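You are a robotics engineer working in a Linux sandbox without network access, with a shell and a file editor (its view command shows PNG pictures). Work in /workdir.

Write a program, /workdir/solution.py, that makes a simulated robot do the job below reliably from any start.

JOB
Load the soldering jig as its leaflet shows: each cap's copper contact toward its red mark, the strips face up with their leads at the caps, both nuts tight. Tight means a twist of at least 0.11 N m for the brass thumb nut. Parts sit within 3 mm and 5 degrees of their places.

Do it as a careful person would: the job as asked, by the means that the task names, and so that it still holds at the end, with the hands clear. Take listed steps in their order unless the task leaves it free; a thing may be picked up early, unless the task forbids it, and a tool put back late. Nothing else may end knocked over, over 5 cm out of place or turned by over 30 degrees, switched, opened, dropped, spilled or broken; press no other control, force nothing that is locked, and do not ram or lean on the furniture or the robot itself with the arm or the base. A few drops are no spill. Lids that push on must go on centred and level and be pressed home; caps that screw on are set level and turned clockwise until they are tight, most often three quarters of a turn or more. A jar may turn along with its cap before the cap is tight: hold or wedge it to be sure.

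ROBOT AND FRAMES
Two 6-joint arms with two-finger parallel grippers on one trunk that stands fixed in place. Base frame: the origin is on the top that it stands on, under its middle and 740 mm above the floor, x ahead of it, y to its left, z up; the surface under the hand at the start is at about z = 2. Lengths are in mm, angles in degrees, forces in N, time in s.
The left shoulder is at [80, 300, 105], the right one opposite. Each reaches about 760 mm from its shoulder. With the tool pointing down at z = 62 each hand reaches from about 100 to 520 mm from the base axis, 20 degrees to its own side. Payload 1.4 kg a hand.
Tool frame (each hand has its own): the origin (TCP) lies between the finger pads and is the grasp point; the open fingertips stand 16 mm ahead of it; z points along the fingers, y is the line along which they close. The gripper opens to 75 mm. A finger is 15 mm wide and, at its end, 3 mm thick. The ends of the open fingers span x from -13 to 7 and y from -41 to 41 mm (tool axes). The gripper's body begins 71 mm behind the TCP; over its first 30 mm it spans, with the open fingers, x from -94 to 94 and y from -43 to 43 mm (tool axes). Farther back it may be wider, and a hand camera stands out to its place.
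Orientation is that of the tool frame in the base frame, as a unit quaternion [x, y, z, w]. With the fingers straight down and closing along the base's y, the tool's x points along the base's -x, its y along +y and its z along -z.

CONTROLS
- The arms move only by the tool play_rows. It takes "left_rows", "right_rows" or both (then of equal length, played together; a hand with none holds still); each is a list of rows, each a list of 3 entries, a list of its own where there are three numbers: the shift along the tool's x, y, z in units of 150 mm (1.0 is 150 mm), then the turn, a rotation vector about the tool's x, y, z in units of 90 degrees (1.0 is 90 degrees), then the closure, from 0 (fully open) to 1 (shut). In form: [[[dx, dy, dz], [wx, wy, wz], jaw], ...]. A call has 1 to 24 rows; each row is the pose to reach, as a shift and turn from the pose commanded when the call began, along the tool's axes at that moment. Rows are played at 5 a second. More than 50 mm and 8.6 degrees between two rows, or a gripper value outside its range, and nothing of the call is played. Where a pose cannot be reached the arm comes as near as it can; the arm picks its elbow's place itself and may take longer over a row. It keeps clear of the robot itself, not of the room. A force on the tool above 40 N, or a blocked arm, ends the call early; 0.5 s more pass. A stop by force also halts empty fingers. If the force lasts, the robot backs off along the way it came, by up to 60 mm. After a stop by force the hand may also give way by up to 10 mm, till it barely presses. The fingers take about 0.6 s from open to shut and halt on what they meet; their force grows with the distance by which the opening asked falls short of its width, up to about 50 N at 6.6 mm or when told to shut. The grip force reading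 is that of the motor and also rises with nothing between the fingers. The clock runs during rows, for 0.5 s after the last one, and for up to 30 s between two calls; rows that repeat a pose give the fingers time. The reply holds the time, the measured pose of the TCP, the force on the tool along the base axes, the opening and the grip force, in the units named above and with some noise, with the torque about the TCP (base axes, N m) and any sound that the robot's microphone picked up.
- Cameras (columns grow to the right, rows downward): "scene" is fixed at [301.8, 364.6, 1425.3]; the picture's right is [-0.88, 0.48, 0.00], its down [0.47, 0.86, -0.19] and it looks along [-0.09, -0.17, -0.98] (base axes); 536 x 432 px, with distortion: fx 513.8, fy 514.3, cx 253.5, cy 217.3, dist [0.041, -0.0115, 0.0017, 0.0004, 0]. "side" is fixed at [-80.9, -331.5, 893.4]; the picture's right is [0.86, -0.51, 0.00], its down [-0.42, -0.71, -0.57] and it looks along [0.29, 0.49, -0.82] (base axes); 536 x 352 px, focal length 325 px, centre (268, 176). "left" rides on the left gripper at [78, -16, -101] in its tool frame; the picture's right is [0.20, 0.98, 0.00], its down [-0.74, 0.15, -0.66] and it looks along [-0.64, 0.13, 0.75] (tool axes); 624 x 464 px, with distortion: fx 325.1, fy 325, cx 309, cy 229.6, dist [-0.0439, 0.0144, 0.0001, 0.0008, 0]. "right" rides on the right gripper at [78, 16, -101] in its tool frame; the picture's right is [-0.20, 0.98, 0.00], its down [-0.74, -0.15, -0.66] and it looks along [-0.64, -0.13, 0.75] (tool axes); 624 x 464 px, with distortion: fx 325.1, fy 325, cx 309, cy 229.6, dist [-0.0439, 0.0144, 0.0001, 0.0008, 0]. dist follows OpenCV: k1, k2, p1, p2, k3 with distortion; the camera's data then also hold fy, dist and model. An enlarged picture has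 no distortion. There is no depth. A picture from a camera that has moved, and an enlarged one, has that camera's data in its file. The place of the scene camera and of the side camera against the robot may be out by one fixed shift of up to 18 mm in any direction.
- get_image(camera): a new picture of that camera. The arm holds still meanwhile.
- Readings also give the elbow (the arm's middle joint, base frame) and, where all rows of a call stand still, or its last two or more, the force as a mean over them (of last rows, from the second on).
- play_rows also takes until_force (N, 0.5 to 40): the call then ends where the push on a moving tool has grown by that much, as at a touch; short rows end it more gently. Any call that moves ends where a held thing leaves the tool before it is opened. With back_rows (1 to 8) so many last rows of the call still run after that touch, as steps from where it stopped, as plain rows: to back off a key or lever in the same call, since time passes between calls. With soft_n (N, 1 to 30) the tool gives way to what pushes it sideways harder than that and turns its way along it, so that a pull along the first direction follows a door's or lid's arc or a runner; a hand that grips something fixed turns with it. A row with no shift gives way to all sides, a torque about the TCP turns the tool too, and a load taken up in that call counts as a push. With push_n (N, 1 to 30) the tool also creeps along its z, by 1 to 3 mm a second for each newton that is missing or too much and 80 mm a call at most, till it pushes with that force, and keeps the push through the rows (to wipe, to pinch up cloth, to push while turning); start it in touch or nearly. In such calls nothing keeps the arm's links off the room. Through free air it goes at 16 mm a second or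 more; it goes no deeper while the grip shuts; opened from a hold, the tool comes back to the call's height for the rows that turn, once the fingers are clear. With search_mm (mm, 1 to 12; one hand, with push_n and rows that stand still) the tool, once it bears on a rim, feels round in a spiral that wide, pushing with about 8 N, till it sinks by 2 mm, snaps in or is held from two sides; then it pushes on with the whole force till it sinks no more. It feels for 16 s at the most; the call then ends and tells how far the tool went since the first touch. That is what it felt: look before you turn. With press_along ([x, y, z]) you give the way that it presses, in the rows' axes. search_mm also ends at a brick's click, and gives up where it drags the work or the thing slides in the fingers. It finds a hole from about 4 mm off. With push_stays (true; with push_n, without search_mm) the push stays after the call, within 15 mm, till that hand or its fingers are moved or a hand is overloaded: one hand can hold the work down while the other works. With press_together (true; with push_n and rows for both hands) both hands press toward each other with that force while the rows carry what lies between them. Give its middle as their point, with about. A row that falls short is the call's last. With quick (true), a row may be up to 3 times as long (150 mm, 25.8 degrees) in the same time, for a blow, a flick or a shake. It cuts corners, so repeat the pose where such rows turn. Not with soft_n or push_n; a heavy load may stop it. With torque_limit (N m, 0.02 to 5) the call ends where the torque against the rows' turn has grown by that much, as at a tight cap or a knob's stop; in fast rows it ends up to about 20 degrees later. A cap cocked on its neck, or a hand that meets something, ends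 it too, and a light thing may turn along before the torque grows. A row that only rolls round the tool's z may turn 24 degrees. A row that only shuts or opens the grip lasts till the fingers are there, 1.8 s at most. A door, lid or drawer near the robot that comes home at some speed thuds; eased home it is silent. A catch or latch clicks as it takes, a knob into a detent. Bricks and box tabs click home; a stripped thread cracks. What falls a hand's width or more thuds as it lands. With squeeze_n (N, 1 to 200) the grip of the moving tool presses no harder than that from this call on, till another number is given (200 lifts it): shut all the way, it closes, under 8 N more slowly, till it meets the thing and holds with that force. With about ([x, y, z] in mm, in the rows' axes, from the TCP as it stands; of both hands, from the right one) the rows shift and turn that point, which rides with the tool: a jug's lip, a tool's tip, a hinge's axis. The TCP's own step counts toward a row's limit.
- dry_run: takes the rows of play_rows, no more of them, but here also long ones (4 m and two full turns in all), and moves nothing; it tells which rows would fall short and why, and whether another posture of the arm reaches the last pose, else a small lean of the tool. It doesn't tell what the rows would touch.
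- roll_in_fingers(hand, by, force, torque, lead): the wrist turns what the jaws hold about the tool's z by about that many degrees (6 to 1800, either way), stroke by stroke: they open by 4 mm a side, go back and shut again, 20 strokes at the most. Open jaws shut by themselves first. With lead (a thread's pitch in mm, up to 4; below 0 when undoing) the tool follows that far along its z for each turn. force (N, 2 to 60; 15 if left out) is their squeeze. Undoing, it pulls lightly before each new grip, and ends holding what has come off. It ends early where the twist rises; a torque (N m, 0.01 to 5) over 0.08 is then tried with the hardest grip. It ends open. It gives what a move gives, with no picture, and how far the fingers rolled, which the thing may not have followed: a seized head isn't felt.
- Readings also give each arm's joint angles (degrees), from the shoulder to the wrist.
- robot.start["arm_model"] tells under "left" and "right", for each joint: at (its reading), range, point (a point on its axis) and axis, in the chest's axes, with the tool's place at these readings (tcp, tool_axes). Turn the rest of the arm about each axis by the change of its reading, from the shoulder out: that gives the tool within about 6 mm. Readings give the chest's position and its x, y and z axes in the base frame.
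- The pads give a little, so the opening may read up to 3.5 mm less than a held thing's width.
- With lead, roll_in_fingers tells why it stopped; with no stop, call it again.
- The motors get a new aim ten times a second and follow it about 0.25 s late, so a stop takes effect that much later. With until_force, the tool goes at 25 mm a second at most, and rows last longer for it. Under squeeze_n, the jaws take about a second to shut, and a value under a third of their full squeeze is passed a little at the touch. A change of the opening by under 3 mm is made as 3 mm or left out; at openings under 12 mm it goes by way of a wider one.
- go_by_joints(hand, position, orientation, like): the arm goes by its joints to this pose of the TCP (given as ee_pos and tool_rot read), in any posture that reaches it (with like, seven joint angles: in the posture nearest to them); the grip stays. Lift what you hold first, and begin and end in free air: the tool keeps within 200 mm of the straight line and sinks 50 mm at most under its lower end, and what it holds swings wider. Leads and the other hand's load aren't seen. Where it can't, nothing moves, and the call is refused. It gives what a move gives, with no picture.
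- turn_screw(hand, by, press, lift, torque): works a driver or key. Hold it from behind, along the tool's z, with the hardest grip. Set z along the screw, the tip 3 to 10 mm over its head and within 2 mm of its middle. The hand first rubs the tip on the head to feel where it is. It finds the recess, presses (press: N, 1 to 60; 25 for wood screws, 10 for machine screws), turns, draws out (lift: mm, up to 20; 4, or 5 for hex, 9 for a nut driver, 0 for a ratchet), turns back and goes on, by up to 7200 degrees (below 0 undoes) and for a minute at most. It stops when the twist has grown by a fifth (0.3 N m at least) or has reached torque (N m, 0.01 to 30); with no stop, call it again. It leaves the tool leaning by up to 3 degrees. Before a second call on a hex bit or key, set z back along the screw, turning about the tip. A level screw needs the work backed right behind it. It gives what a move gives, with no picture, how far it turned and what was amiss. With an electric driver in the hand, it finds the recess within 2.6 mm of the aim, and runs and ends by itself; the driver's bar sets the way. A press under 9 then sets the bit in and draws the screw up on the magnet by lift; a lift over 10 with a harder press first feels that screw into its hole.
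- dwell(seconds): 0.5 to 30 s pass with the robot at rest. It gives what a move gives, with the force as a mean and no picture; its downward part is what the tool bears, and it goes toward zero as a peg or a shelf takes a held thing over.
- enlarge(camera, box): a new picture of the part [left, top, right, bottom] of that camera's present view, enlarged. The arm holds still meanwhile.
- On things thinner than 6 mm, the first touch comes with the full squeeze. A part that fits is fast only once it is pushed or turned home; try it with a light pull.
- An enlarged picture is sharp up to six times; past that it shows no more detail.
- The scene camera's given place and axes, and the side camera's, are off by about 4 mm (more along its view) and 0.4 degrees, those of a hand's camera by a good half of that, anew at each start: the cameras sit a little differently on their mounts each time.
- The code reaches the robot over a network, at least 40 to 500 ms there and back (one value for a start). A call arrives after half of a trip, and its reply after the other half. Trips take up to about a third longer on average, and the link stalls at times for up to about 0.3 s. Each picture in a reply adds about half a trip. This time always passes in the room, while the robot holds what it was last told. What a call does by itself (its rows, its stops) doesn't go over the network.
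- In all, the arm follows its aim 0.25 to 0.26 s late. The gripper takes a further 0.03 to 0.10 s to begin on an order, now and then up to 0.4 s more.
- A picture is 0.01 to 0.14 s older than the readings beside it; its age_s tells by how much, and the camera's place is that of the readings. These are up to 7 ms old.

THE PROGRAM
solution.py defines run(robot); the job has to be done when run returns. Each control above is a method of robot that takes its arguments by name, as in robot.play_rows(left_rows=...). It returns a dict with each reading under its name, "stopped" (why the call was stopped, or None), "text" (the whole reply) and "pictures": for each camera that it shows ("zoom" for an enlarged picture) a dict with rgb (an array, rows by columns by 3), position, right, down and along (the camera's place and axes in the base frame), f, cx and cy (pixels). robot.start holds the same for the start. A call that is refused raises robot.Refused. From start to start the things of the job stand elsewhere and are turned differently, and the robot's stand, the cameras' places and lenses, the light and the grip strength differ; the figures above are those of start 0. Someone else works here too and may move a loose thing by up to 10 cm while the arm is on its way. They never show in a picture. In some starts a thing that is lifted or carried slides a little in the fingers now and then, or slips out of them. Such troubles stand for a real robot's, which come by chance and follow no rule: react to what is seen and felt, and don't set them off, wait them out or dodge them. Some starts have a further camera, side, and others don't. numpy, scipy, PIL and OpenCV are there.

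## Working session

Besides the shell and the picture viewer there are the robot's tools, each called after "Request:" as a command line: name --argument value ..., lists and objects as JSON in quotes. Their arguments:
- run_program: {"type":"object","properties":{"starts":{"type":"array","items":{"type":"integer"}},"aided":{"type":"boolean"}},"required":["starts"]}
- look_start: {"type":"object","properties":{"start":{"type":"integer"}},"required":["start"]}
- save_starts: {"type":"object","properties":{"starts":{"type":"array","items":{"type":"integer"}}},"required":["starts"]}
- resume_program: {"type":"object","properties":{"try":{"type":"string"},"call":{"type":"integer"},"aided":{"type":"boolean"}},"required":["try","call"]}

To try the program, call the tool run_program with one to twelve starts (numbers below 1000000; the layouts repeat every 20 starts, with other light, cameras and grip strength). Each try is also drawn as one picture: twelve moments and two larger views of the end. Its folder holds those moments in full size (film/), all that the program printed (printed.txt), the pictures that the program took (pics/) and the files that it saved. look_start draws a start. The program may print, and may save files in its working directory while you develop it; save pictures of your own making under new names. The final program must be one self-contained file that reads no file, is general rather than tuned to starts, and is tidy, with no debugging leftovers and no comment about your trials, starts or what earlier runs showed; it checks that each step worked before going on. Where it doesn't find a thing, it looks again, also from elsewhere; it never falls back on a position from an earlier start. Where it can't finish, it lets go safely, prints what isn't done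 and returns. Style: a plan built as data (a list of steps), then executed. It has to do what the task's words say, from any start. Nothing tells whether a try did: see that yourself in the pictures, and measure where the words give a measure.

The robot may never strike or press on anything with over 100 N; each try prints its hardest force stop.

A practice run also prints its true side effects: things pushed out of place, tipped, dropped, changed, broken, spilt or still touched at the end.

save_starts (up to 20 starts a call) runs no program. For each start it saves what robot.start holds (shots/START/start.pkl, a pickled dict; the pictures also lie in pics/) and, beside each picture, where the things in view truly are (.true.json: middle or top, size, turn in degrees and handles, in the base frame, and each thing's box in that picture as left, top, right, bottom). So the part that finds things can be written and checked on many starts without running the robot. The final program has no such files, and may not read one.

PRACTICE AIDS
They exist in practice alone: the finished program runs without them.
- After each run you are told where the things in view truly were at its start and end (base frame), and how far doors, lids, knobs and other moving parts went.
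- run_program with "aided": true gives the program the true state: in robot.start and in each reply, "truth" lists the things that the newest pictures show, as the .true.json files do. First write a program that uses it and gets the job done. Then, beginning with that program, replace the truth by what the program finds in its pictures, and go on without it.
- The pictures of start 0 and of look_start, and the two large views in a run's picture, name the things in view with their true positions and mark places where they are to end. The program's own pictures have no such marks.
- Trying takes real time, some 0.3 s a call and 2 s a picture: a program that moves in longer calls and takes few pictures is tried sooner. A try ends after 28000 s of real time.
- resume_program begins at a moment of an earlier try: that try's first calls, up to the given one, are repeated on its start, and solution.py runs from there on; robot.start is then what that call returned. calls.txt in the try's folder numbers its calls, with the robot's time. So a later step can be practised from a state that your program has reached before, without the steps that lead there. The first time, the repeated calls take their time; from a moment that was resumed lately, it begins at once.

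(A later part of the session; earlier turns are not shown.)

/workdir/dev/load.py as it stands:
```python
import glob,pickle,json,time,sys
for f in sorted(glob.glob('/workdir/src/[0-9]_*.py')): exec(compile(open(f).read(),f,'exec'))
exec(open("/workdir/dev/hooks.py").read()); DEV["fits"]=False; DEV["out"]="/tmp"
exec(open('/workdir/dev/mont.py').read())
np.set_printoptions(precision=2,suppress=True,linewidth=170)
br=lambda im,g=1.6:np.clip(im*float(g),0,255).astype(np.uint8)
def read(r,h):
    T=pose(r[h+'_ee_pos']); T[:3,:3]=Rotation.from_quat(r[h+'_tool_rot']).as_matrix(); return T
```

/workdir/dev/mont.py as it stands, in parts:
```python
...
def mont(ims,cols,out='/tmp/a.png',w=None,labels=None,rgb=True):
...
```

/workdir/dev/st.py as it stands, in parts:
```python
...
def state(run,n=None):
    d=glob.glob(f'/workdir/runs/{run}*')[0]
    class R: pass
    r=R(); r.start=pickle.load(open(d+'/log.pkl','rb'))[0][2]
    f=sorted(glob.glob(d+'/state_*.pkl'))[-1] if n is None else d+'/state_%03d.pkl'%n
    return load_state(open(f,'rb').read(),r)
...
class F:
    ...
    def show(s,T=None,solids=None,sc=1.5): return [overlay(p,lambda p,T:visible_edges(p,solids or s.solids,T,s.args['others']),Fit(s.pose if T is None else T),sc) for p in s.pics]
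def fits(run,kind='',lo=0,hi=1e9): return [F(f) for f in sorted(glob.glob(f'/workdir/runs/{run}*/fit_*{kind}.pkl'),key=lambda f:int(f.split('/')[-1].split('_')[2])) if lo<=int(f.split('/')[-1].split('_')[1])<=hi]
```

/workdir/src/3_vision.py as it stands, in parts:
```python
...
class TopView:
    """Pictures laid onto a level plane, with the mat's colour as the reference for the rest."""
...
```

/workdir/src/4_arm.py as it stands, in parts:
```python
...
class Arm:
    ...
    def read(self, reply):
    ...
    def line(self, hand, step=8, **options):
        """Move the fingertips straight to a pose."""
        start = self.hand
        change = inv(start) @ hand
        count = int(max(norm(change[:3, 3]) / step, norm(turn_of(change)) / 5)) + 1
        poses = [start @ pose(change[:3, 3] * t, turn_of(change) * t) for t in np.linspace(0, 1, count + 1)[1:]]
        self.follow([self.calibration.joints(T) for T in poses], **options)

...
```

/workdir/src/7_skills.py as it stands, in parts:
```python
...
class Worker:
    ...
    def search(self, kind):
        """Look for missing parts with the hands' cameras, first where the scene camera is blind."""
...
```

View /tmp/a.png

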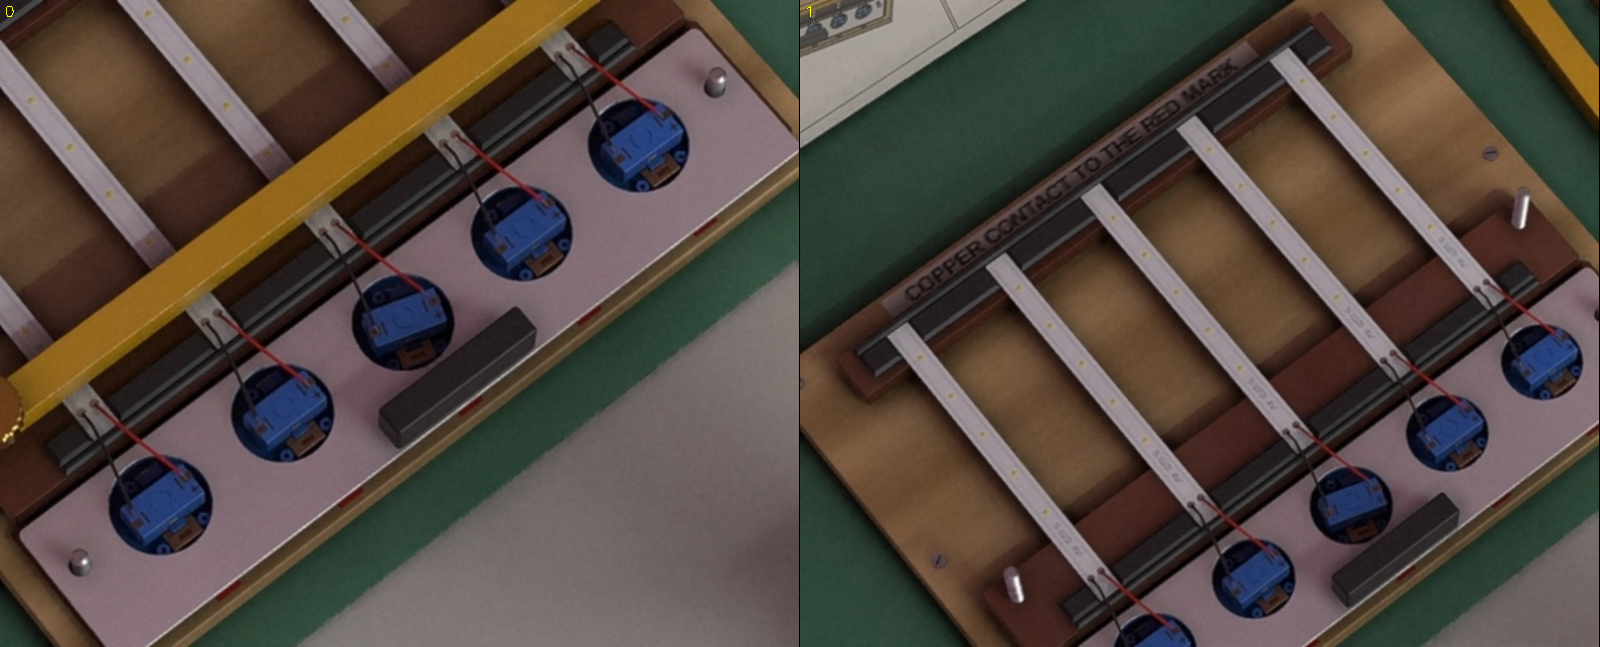

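```bash
cd /workdir/runs && awk '/run the left nut down close/{p=1} p' 028_start3/notes.txt | grep -E "stroke|#|TROUBLE|jig seen" | sed 's/, \[[0-9., ]*\])\]//' | cut -c1-200 | awk 'NR>11'
```

```text
[713 1262]     stroke 0.1 146.56 False [ 1.35 -0.37 -0.33] 24.7 [ 2.1 -2.   1.2] -0.04 0.06 42.54 [([309.0, 275.0, 49.0], -51.0, 0
[717 1275]     stroke 0.1 146.78 False [ 1.13 -0.98 -0.73] 24.7 [-0.2  0.1 -0.2] 0.01 0.07 42.13 [([309.0, 275.0, 48.0], 161.0, 0
[721 1289]     stroke 0.1 146.58 False [ 1.9  -0.86 -1.12] 25.0 [-0.1 -1.3  0.3] -0.02 0.08 41.72 [([309.0, 275.0, 48.0], 14.0, 0
[725 1300]     stroke 0.1 111.51 False [ 1.14  0.29 -1.14] 25.2 [ 1.9 -1.5  0.2] 0.03 0.06 41.31 [([309.0, 275.0, 48.0], -98.0, 0
[728 1303] # run the right nut down onto the bar
[735 1314]     jig seen [ 6.83 -1.41  8.38] [ 0.15 -0.13  0.1 ] 0.64 152
[741 1343]     stroke 0.1 114.88 True [-1.04 -1.93 -0.68] 24.7 [-2.9 -2.8  0. ] -0.02 -0.03 46.2 [([309.0, 5.0, 53.0], 30.0, 0
[746 1359]     stroke 0.1 146.51 False [-1.92 -2.4   0.08] 24.7 [2.4 2.  0.7] 0.01 0.09 45.88 [([309.0, 5.0, 52.0], -116.0, 0
[750 1402]     stroke 0.1 146.52 False [-3.29 -2.43  0.4 ] 24.7 [ 0.5 -0.4  0. ] 0.0 0.08 45.47 [([309.0, 5.0, 52.0], 94.0, 0
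[754 1433]     stroke 0.1 28.35 True [ 2.5  -2.14  0.38] 25.0 [1.3 2.6 3.8] 0.0 -0.06 45.07 [([309.0, 5.0, 52.0], 65.0, 0
[759 1466]     stroke 0.1 146.62 False [-3.89 -2.94  0.91] 25.0 [-0.2 -0.7 -0.5] 0.04 0.05 44.99 [([309.0, 5.0, 51.0], -84.0, 0
[763 1496]     stroke 0.1 17.38 True [ 2.75 -1.07  0.88] 25.2 [0.7 2.5 2.6] -0.05 -0.09 44.58 [([309.0, 5.0, 51.0], -102.0, 0
[768 1538]     stroke 0.1 99.22 True [-1.41 -2.46  1.06] 24.7 [0.5 1.1 1.4] -0.02 -0.07 44.53 [([309.0, 5.0, 51.0], 166.0, 0
[773 1560]     stroke 0.1 22.14 True [ 2.61 -1.81  1.22] 25.2 [1.9 3.6 3.1] -0.04 -0.06 44.26 [([309.0, 5.0, 51.0], 145.0, 0
[778 1590]     stroke 0.1 12.74 True [ 2.38 -0.35  0.88] 24.7 [0.3 2.3 2.4] -0.03 -0.11 44.2 [([309.0, 5.0, 51.0], 134.0, 0
[783 1618]     stroke 0.1 16.06 True [ 1.65 -0.24  0.96] 25.2 [2.5 2.6 4.2] -0.02 -0.05 44.16 [([309.0, 5.0, 51.0], 118.0, 0
[788 1644]     stroke 0.1 146.74 False [-3.48 -1.93  1.95] 24.4 [3.8 2.3 3.1] -0.01 0.09 44.12 [([309.0, 5.0, 50.0], -28.0, 0
[792 1672]     stroke 0.1 9.98 True [ 4.54 -1.14  1.7 ] 24.7 [1.5 2.1 3.3] -0.02 -0.05 43.71 [([309.0, 5.0, 50.0], -39.0, 0
[797 1708]     stroke 0.1 40.04 True [ 1.49 -2.22  1.73] 24.7 [1.9 2.4 4. ] -0.02 -0.06 43.68 [([309.0, 5.0, 50.0], -74.0, 0
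[802 1736]     stroke 0.1 108.34 True [-4.03 -5.89  2.35] 24.7 [1.1 3.3 3.4] -0.03 0.0 43.57 [([309.0, 5.0, 50.0], -175.0, 0
[807 1761]     stroke 0.1 34.79 True [ 3.47 -4.34  2.25] 24.7 [1.  1.7 3.7] 0.02 -0.06 43.27 [([309.0, 5.0, 50.0], 149.0, 0
[812 1784]     stroke 0.1 7.84 True [ 5.12 -1.22  2.04] 24.7 [3.3 3.2 2.6] -0.01 -0.05 43.17 [([309.0, 5.0, 50.0], 141.0, 0
[817 1810]     stroke 0.1 40.35 True [ 1.36 -1.86  2.34] 24.4 [2.  3.6 3.9] -0.02 0.01 43.15 [([309.0, 5.0, 50.0], 105.0, 0
[822 1833]     stroke 0.1 18.83 True [ 3.44 -1.89  2.22] 25.2 [2.4 4.5 3.8] 0.0 -0.05 43.04 [([309.0, 5.0, 50.0], 90.0, 0
[827 1857]     stroke 0.1 5.5 True [ 2.71 -0.03  1.98] 24.7 [2.9 3.3 3.6] 0.0 -0.02 42.99 [([309.0, 5.0, 50.0], 84.0, 0
[832 1883]     stroke 0.1 12.46 True [ 1.72 -0.24  2.  ] 24.7 [2.9 3.9 4.5] -0.03 -0.07 42.97 [([309.0, 5.0, 50.0], 74.0, 0
[837 1913]     stroke 0.1 20.07 True [ 3.38 -1.88  2.12] 25.2 [0.1 1.7 1.8] -0.02 -0.08 42.94 [([309.0, 5.0, 50.0], 55.0, 0
[842 1940]     stroke 0.1 9.14 True [ 3.81 -0.5   2.08] 24.7 [1.3 2.1 4.5] 0.01 -0.03 42.88 [([309.0, 5.0, 50.0], 47.0, 0
[847 1965]     stroke 0.1 14.75 True [ 3.68 -1.43  2.24] 25.2 [1.  1.9 3.6] -0.04 -0.12 42.85 [([309.0, 5.0, 50.0], 33.0, 0
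[850 1977] TROUBLE nut a nut does not come down on the bar
[859 1994]     jig seen [-0.66  0.07 -0.2 ] [-0.13  0.25 -0.31] 0.57 155
[863 2004]     stroke 0.1 146.39 False [-2.2  -1.35 -0.81] 24.7 [-4.5 -2.4 -4.3] 0.04 0.02 42.81 [([309.0, 5.0, 49.0], -114.0, 0
[867 2015]     stroke 0.1 146.63 False [-1.38 -1.22  0.1 ] 24.7 [2.1 1.2 0.1] 0.01 0.07 42.41 [([309.0, 5.0, 49.0], 98.0, 0
[871 2026]     stroke 0.1 146.51 False [-2.61 -1.37 -0.6 ] 25.0 [ 2.6  1.5 -0.3] -0.02 0.03 42.0 [([309.0, 5.0, 48.0], -48.0, 0
[875 2039]     stroke 0.1 146.62 False [-2.33 -1.12 -0.26] 25.2 [3.5 2.3 0.3] 0.03 0.04 41.59 [([309.0, 5.0, 48.0], 165.0, 0
[879 2051]     stroke 0.1 146.74 False [-2.42 -1.89  0.08] 25.2 [3.5 2.  1.4] -0.03 0.04 41.19 [([309.0, 5.0, 47.0], 19.0, 0
[883 2065]     stroke 0.1 146.96 False [-2.22 -1.39  0.08] 25.0 [3.6 2.7 1.7] -0.02 0.05 40.78 [([309.0, 5.0, 47.0], -126.0, 0
[888 2076]     stroke 0.1 31.83 True [ 0.97 -1.82  0.07] 24.7 [0.5 4.  2.6] -0.02 -0.07 40.6 [([309.0, 5.0, 47.0], -154.0, 0
[892 2079] # run the left nut down and tighten it
[898 2087]     jig seen [-0.19  0.78 -0.63] [ 0.04 -0.09 -0.11] 0.73 165
[902 2099]     stroke 0.1 146.16 False [ 0.77 -0.41 -0.55] 25.0 [-0.1 -0.7 -1.8] 0.02 0.1 41.0 [([309.0, 275.0, 47.0], 118.0, 0
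[906 2111]     stroke 0.1 37.36 True [ 0.11  0.42 -0.61] 24.7 [1.9 1.5 1.7] -0.03 -0.16 40.6 [([309.0, 275.0, 47.0], 84.0, 0
[911 2130]     stroke 0.2 15.72 False [ 0.06 -0.17 -0.3 ] 24.4 [-1.3  1.2 -0.3] -0.01 0.18 40.6 [([309.0, 275.0, 47.0], 70.0, 0
[915 2140]     stroke 0.2 4.74 True [-0.57 -0.11 -0.38] 24.4 [-0.7  0.3  0.3] 0.04 0.06 40.6 [([309.0, 275.0, 47.0], 65.0, 0
[920 2148]     stroke 0.2 0.41 True [-0.61  0.79 -0.49] 24.2 [-1.5 -1.  -0.2] -0.03 0.09 40.6 [([309.0, 275.0, 47.0], 65.0, 0
[924 2151] # tighten the right nut
[931 2161]     jig seen [ 0.93 -0.57  0.23] [-0.1   0.04  0.1 ] 0.57 166
[936 2170]     stroke 0.2 0.24 True [-0.84  0.37  0.71] 24.2 [ 0.7 -0.3  0.8] 0.01 0.04 40.6 [([309.0, 5.0, 47.0], -153.0, 0
[940 2172] # try the left nut again
[946 2180]     jig seen [-0.32  0.61 -0.79] [ 0.02 -0.1  -0.17] 0.81 174
[950 2190]     stroke 0.2 2.13 True [-0.21 -0.33 -1.83] 24.2 [1.1 0.2 0.1] 0.08 0.01 40.6 [([309.0, 275.0, 47.0], 62.0, 0
[954 2193] # draw the hands back and check the loaded jig
```

```bash
cd /workdir/runs && for s in 0 16; do echo == $s; grep -B14 "not felt" 028_start$s/notes.txt | cut -c1-130; done; grep -h "entered" 028_start*/notes.txt | grep "25.0, 3" | awk '{for(i=1;i<=NF;i++) if($i ~ /\]$/ && i>4){print $(i+1); break}}' | sort | uniq -c
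```

```text
== 0
[401  696]       settle [-0.13 -0.77 -2.17] [0.2  0.01 0.11]
[402  699]       settle [-0.34 -0.96 -0.87] [ 0.18  0.04 -0.12]
[404  708]     entered [ 0. -1. -0.] 14 [0.49 4.45 1.38] [ 1.26 -0.01 -0.11] [2.32 4.69 9.61] [([296.0, 146.0, 31.0], 180.0, 2, [2
[407  711]     jig seen [ 0.53 -0.08 -0.24] [-0.01  0.02 -0.16] 0.76 669
[408  712]     held [ 0.49  0.24 -2.17] [0.19 0.35 0.03] 0.96 131
[409  715]       settle [-0.84 -2.37 -0.8 ] [0.15 0.26 0.13]
[410  717]       settle [-0.22 -0.01  0.62] [-0.09  0.14  0.05]
[411  718]       down 1.2 0.23 [2.82 5.46 2.26]
[412  719]       down 2.4 1.22 [0.29 0.23 0.16]
[413  720]       down 3.6 2.22 [3.03 5.85 3.56]
[414  722]       down 4.8 3.14 [2.52 5.02 5.22]
[415  723]       down 6.0 4.05 [2.2  4.72 6.01]
[416  724]       down 7.2 4.86 [-0.74 -1.78  4.41]
[417  725]       down 8.4 5.95 [-0.55 -1.39  5.12]
[417  725] TROUBLE strip the jig was not felt where it was seen
--
[457  767]     gripped 9.7 23.9 [1.82 0.52 1.33] [ 0.03  0.2  -0.21]
[458  769]     route 18.34 3
[461  774]     jig seen [-0.46  0.56 -0.19] [-0.03  0.18  0.18] 0.74 663
[462  775]     held [-0.16 -0.19 -0.38] [-0.02 -0.01 -0.04] 0.98 133
[463  777]       settle [0.9  1.55 1.47] [-0.39 -0.22 -0.07]
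[464  780]       settle [0.54 0.69 1.63] [-0.12  0.01  0.24]
[465  783]       settle [-0.92 -2.43 -2.16] [ 0.64  0.25 -0.08]
[466  784]       down 1.2 -0.12 [ 0.33  0.54 -0.5 ]
[467  785]       down 2.4 -0.65 [1.94 4.37 0.94]
[468  786]       down 3.6 -0.73 [2.68 5.59 2.67]
[469  787]       down 4.8 0.47 [2.36 5.2  2.08]
[470  789]       down 6.0 1.17 [2.32 5.56 5.06]
[471  790]       down 7.2 1.78 [2.29 4.62 6.5 ]
[472  791]       down 8.4 2.98 [1.63 4.18 5.77]
[472  791] TROUBLE strip the jig was not felt where it was seen
== 16
[359  658]     route 19.25 3
[362  664]     jig seen [-1.06 -1.01 -0.19] [0.08 0.24 0.18] 0.75 677
[362  664]       learnt [0.97 1.19 2.52 2.78 1.29 1.63]
[363  665]     held [-0.57  0.19 -0.05] [ 0.28 -0.13  0.07] 0.88 189
[364  668]       settle [0.84 0.88 1.6 ] [-0.25 -0.28  0.13]
[365  670]       settle [1.12 1.09 0.82] [-0.36 -0.07  0.15]
[366  673]       settle [ 0.74  1.81 -0.06] [-0.47 -0.18  0.18]
[367  674]       down 1.2 1.04 [0.62 1.04 1.15]
[368  675]       down 2.4 2.14 [0.62 1.63 1.  ]
[369  676]       down 3.6 3.24 [2.2  5.06 5.07]
[370  677]       down 4.8 3.96 [2.12 4.38 7.43]
[371  679]       down 6.0 4.97 [0.31 1.61 6.2 ]
[372  680]       down 7.2 5.76 [-2.03 -3.5   4.56]
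[373  681]       down 8.4 6.77 [0.14 1.31 7.87]
[373  681] TROUBLE strip the jig was not felt where it was seen
     59 14
```

```bash
cd /workdir && cat > /tmp/s1.py <<'E'
import re,glob,numpy as np
np.set_printoptions(precision=2,suppress=True,linewidth=170)
rows=[];rim={}
for f in sorted(glob.glob('runs/028_*/notes.txt')):
    stage=''
    for l in open(f):
        if '] # ' in l: stage=l.split('] # ')[1].strip()[:22]
        m=re.search(r'jig (NOT )?seen \[(.*?)\] \[(.*?)\] (\S+) (\d+)',l)
        if m and not stage.startswith('find'):
            rows.append((f[5:16],l[:10],stage,bool(m[1]),np.array(m[2].split(),float),np.array(m[3].split(),float),float(m[4]),int(m[5])))
        m=re.search(r' rim \[(.*?)\]',l)
        if m: rim.setdefault(stage,[]).append(float(m[1].split()[2]))
for st in dict.fromkeys(r[2] for r in rows):
    R=[r for r in rows if r[2]==st]; d=np.array([np.linalg.norm(r[4]) for r in R])
    print(st,len(R),'notseen',sum(r[3] for r in R),'shift pct',np.percentile(d,(50,90,100)),'matched',np.percentile([r[7] for r in R],(0,10,50)),'share',np.percentile([r[6] for r in R],(0,10,50)))
for r in rows:
    if np.linalg.norm(r[4])>3 or r[3]: print(*r)
for k,v in rim.items(): print(k,np.percentile(v,(0,5,50,95,100)))
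E
python3 /tmp/s1.py; grep "spotted pressure" runs/028_start14/notes.txt | cut -c1-120
cat > /tmp/s2.py <<'E'
exec(open('dev/st.py').read())
fs=fits('028_start14','BAR',480,490)+fits('028_start1/','BAR',857,857) if 0 else fits('028_start14','BAR',480,490)
ims=[i for f in fs for i in f.show()]
for r,n in (('028_start8',875),): ims+=[i for f in fits(r,'BAR',n,n) for i in f.show()]
ims+=[i for f in fits('028_start17','CAP',1038,1038) for i in f.show()]
ims+=[i for f in fits('028_start3','JIG',735,735) for i in f.show()]
mont(ims,3,w=640)
E
OPENBLAS_NUM_THREADS=1 python3 /tmp/s2.py
```

```text
set the caps in their  70 notseen 0 shift pct [1.   1.81 4.25] matched [352.  421.7 522. ] share [0.76 0.79 0.85]
lay the keeper plate o 27 notseen 1 shift pct [0.81 1.59 1.84] matched [143.  215.2 368. ] share [0.51 0.75 0.86]
lay the strips in thei 66 notseen 0 shift pct [1.21 1.94 2.95] matched [280.  326.5 464. ] share [0.64 0.68 0.78]
lay the pressure bar o 38 notseen 0 shift pct [1.1  1.96 2.74] matched [297.  340.3 410.5] share [0.62 0.76 0.87]
put the nuts on the st 48 notseen 4 shift pct [ 0.84  2.03 17.83] matched [102.  255.3 293.5] share [0.37 0.72 0.84]
run the left nut down  24 notseen 3 shift pct [0.86 3.41 6.08] matched [132.  148.5 222. ] share [0.66 0.7  0.81]
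run the right nut down 13 notseen 0 shift pct [ 1.2   1.81 10.9 ] matched [151.  152.6 203. ] share [0.56 0.57 0.64]
tighten the right nut 12 notseen 0 shift pct [0.87 1.11 1.41] matched [153.  156.1 203. ] share [0.57 0.57 0.64]
try the left nut again 12 notseen 1 shift pct [0.61 1.29 2.18] matched [144.  156.8 210.5] share [0.65 0.69 0.82]
028_start0/ [720 1127] run the left nut down  True [3.17 0.65 2.04] [-1.25  1.25  0.57] 0.77 147
028_start0/ [849 1518] run the left nut down  True [2.93 0.21 2.1 ] [-1.63  1.5   0.65] 0.7 137
028_start1/ [580 1047] put the nuts on the st True [-1.11  0.31 -1.67] [-0.34  0.17  0.09] 0.54 104
028_start1/ [592 1069] put the nuts on the st True [-0.59 -0.52 -2.3 ] [-0.22  0.03  0.12] 0.54 102
028_start16 [104  275] set the caps in their  False [ 4.14 -0.26  0.91] [-0.5   0.47  0.08] 0.83 460
028_start2/ [637 1153] run the left nut down  True [ 3.25 -1.94  4.76] [-0.32  0.16  0.11] 0.71 132
028_start2/ [808 1668] try the left nut again True [ 0.4  -0.42 -0.11] [-0.02 -0.14 -0.09] 0.69 144
028_start3/ [735 1314] run the right nut down False [ 6.83 -1.41  8.38] [ 0.15 -0.13  0.1 ] 0.64 152
028_start5/ [516  923] put the nuts on the st True [ -7.39   3.09 -15.93] [-0.94  2.4   0.43] 0.37 149
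028_start5/ [526  938] put the nuts on the st True [-0.28 -1.17 -2.42] [ 0.17 -0.05  0.11] 0.41 107
028_start7/ [304  597] lay the keeper plate o True [ 0.62  0.52 -0.07] [ 0.69 -0.66  0.25] 0.51 143
set the caps in their  [-2.6  -0.53  0.91  1.74  2.15]
lay the strips in thei [0.67 1.01 2.12 3.13 4.09]
[30   40]   spotted pressure bar 0.32 0.84 [  72.58 -426.18    1.32] 106.31
[85  256]   spotted pressure bar 0.31 0.84 [  72.61 -426.18    1.31] 106.31
[263  536]   spotted pressure bar 0.31 0.84 [  72.61 -426.19    1.31] 106.31
[310  614]   spotted pressure bar 0.31 0.84 [  72.65 -426.16    1.33] 106.31
[486  900]   spotted pressure bar 0.31 0.84 [  72.62 -426.22    1.27] 106.31
[525  953]   spotted pressure bar 0.33 0.84 [  89.39 -420.32    1.37] 105.76
```

View /tmp/a.png

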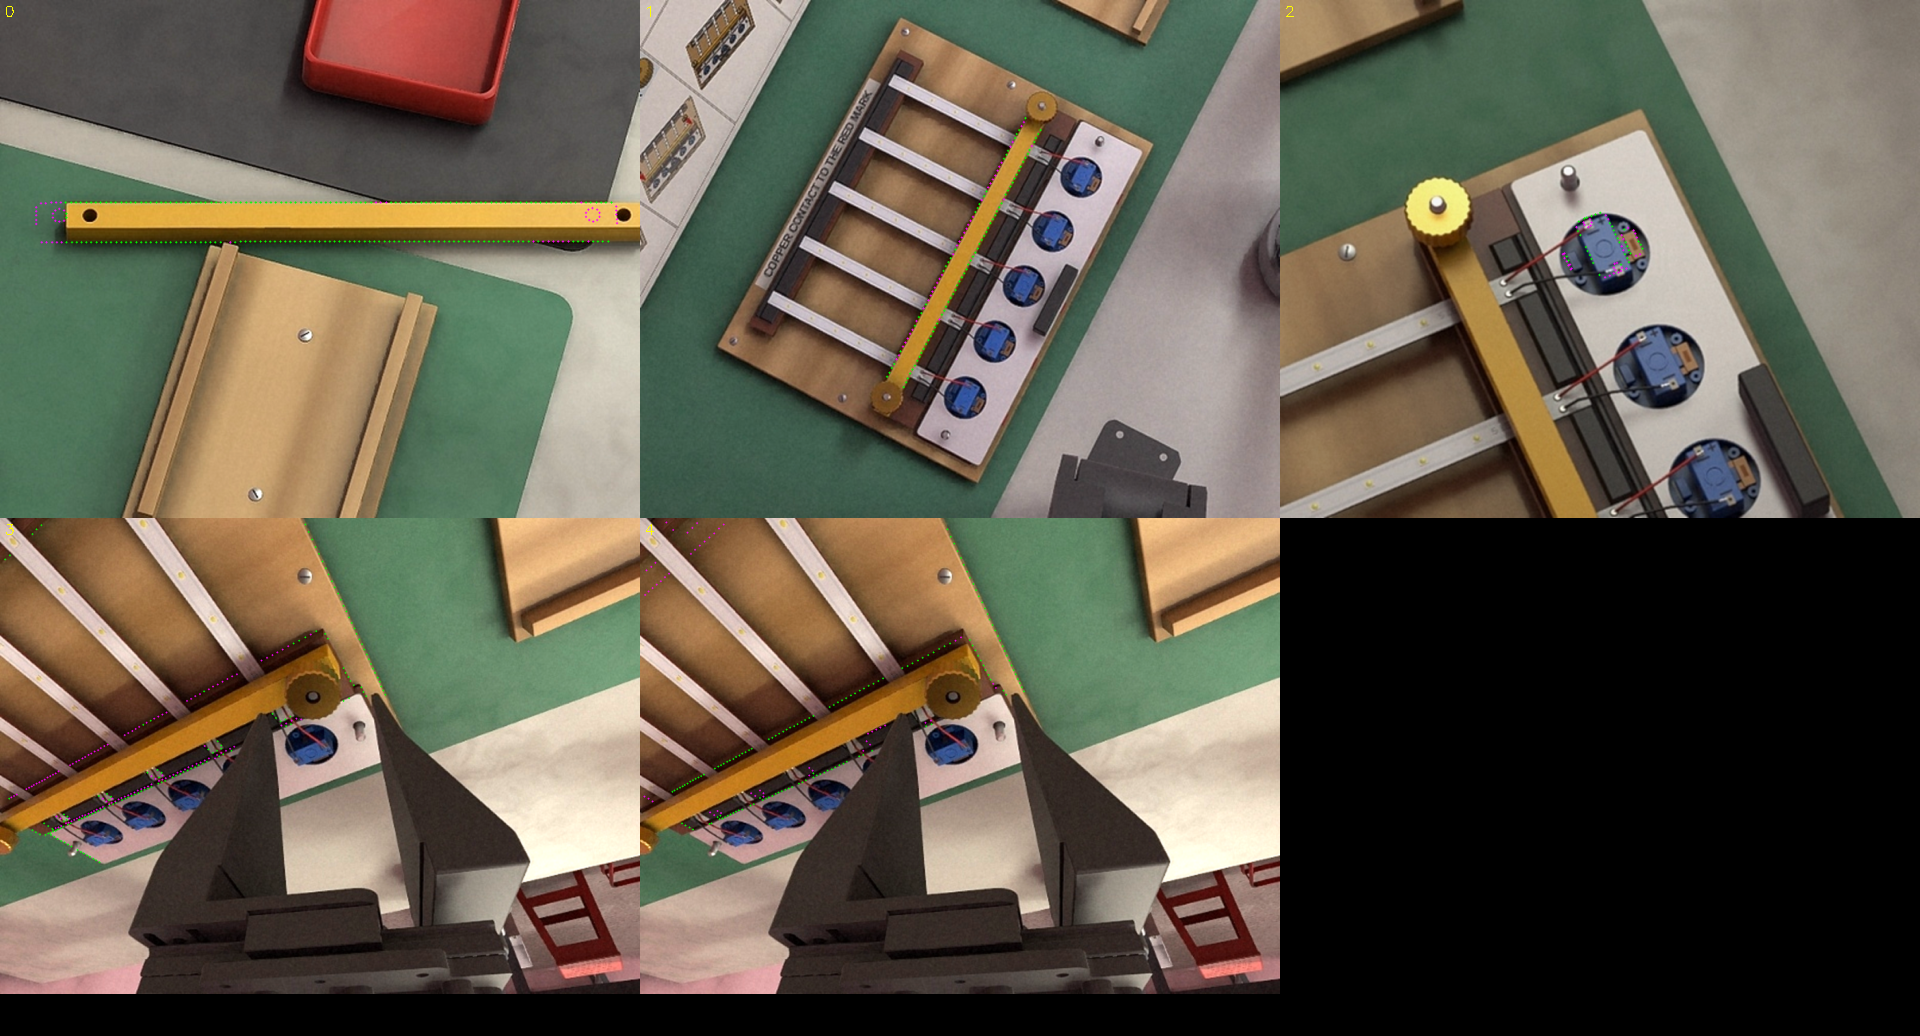

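```bash
cd /workdir && cat > /tmp/s3.py <<'E'
import re,glob,numpy as np
np.set_printoptions(precision=2,suppress=True,linewidth=170)
seqs=[]
for f in sorted(glob.glob('runs/028_*/notes.txt')):
    cur=[]
    for l in open(f):
        m=re.search(r'settle \[(.*?)\] \[(.*?)\]',l)
        if m: cur.append(np.r_[np.array(m[1].split(),float),np.array(m[2].split(),float)])
        elif cur: seqs.append(cur); cur=[]
print(len(seqs),np.bincount([len(s) for s in seqs]))
for k in range(3):
    e=np.array([s[k] for s in seqs if len(s)>k]); print(k,len(e),np.percentile(np.linalg.norm(e[:,:3],axis=1),(25,50,75,90,100)))
for k in range(2):
    a=np.array([s[k][:3] for s in seqs if len(s)>k+1]); b=np.array([s[k+1][:3] for s in seqs if len(s)>k+1])
    print('slope',k,(a*b).sum()/(a*a).sum(), 'rms next',np.sqrt((b**2).sum(1).mean()))
print('final',np.percentile([np.linalg.norm(s[-1][:3]) for s in seqs],(50,75,90,97,100)))
E
python3 /tmp/s3.py
cat > /tmp/s4.py <<'E'
exec(open('dev/st.py').read())
ims=[]
for r in ('028_start8','028_start17','028_start14'):
    w=state(r); f=fits(r,'JIG',0,12)[0]; p=f.pics[0]; p.pose=w.bench.camera_error@p.pose
    v=TopView([p],w.bench.jig,((-200,480),(-560,560)),2,1.5)
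    im=np.clip((np.exp(v.log)-12)*1.2,0,255).astype(np.uint8).copy()
    for x in range(-200,480,50): cv2.line(im,(int((x+200)/1.5),0),(int((x+200)/1.5),im.shape[0]),(255,255,0) if x else (255,0,0),1)
    ims.append(im)
mont(ims,3,w=500)
E
OPENBLAS_NUM_THREADS=1 python3 /tmp/s4.py
```

```text
620 [  0 372 111 137]
0 620 [0.67 1.04 1.66 2.31 5.64]
1 248 [0.87 1.27 1.93 2.58 4.45]
2 137 [0.75 1.22 1.96 2.49 5.09]
slope 0 0.034387389169645934 rms next 1.6583802338426494
slope 1 -0.11679386929889889 rms next 1.665150746118582
final [0.82 1.08 1.48 2.35 5.09]
```

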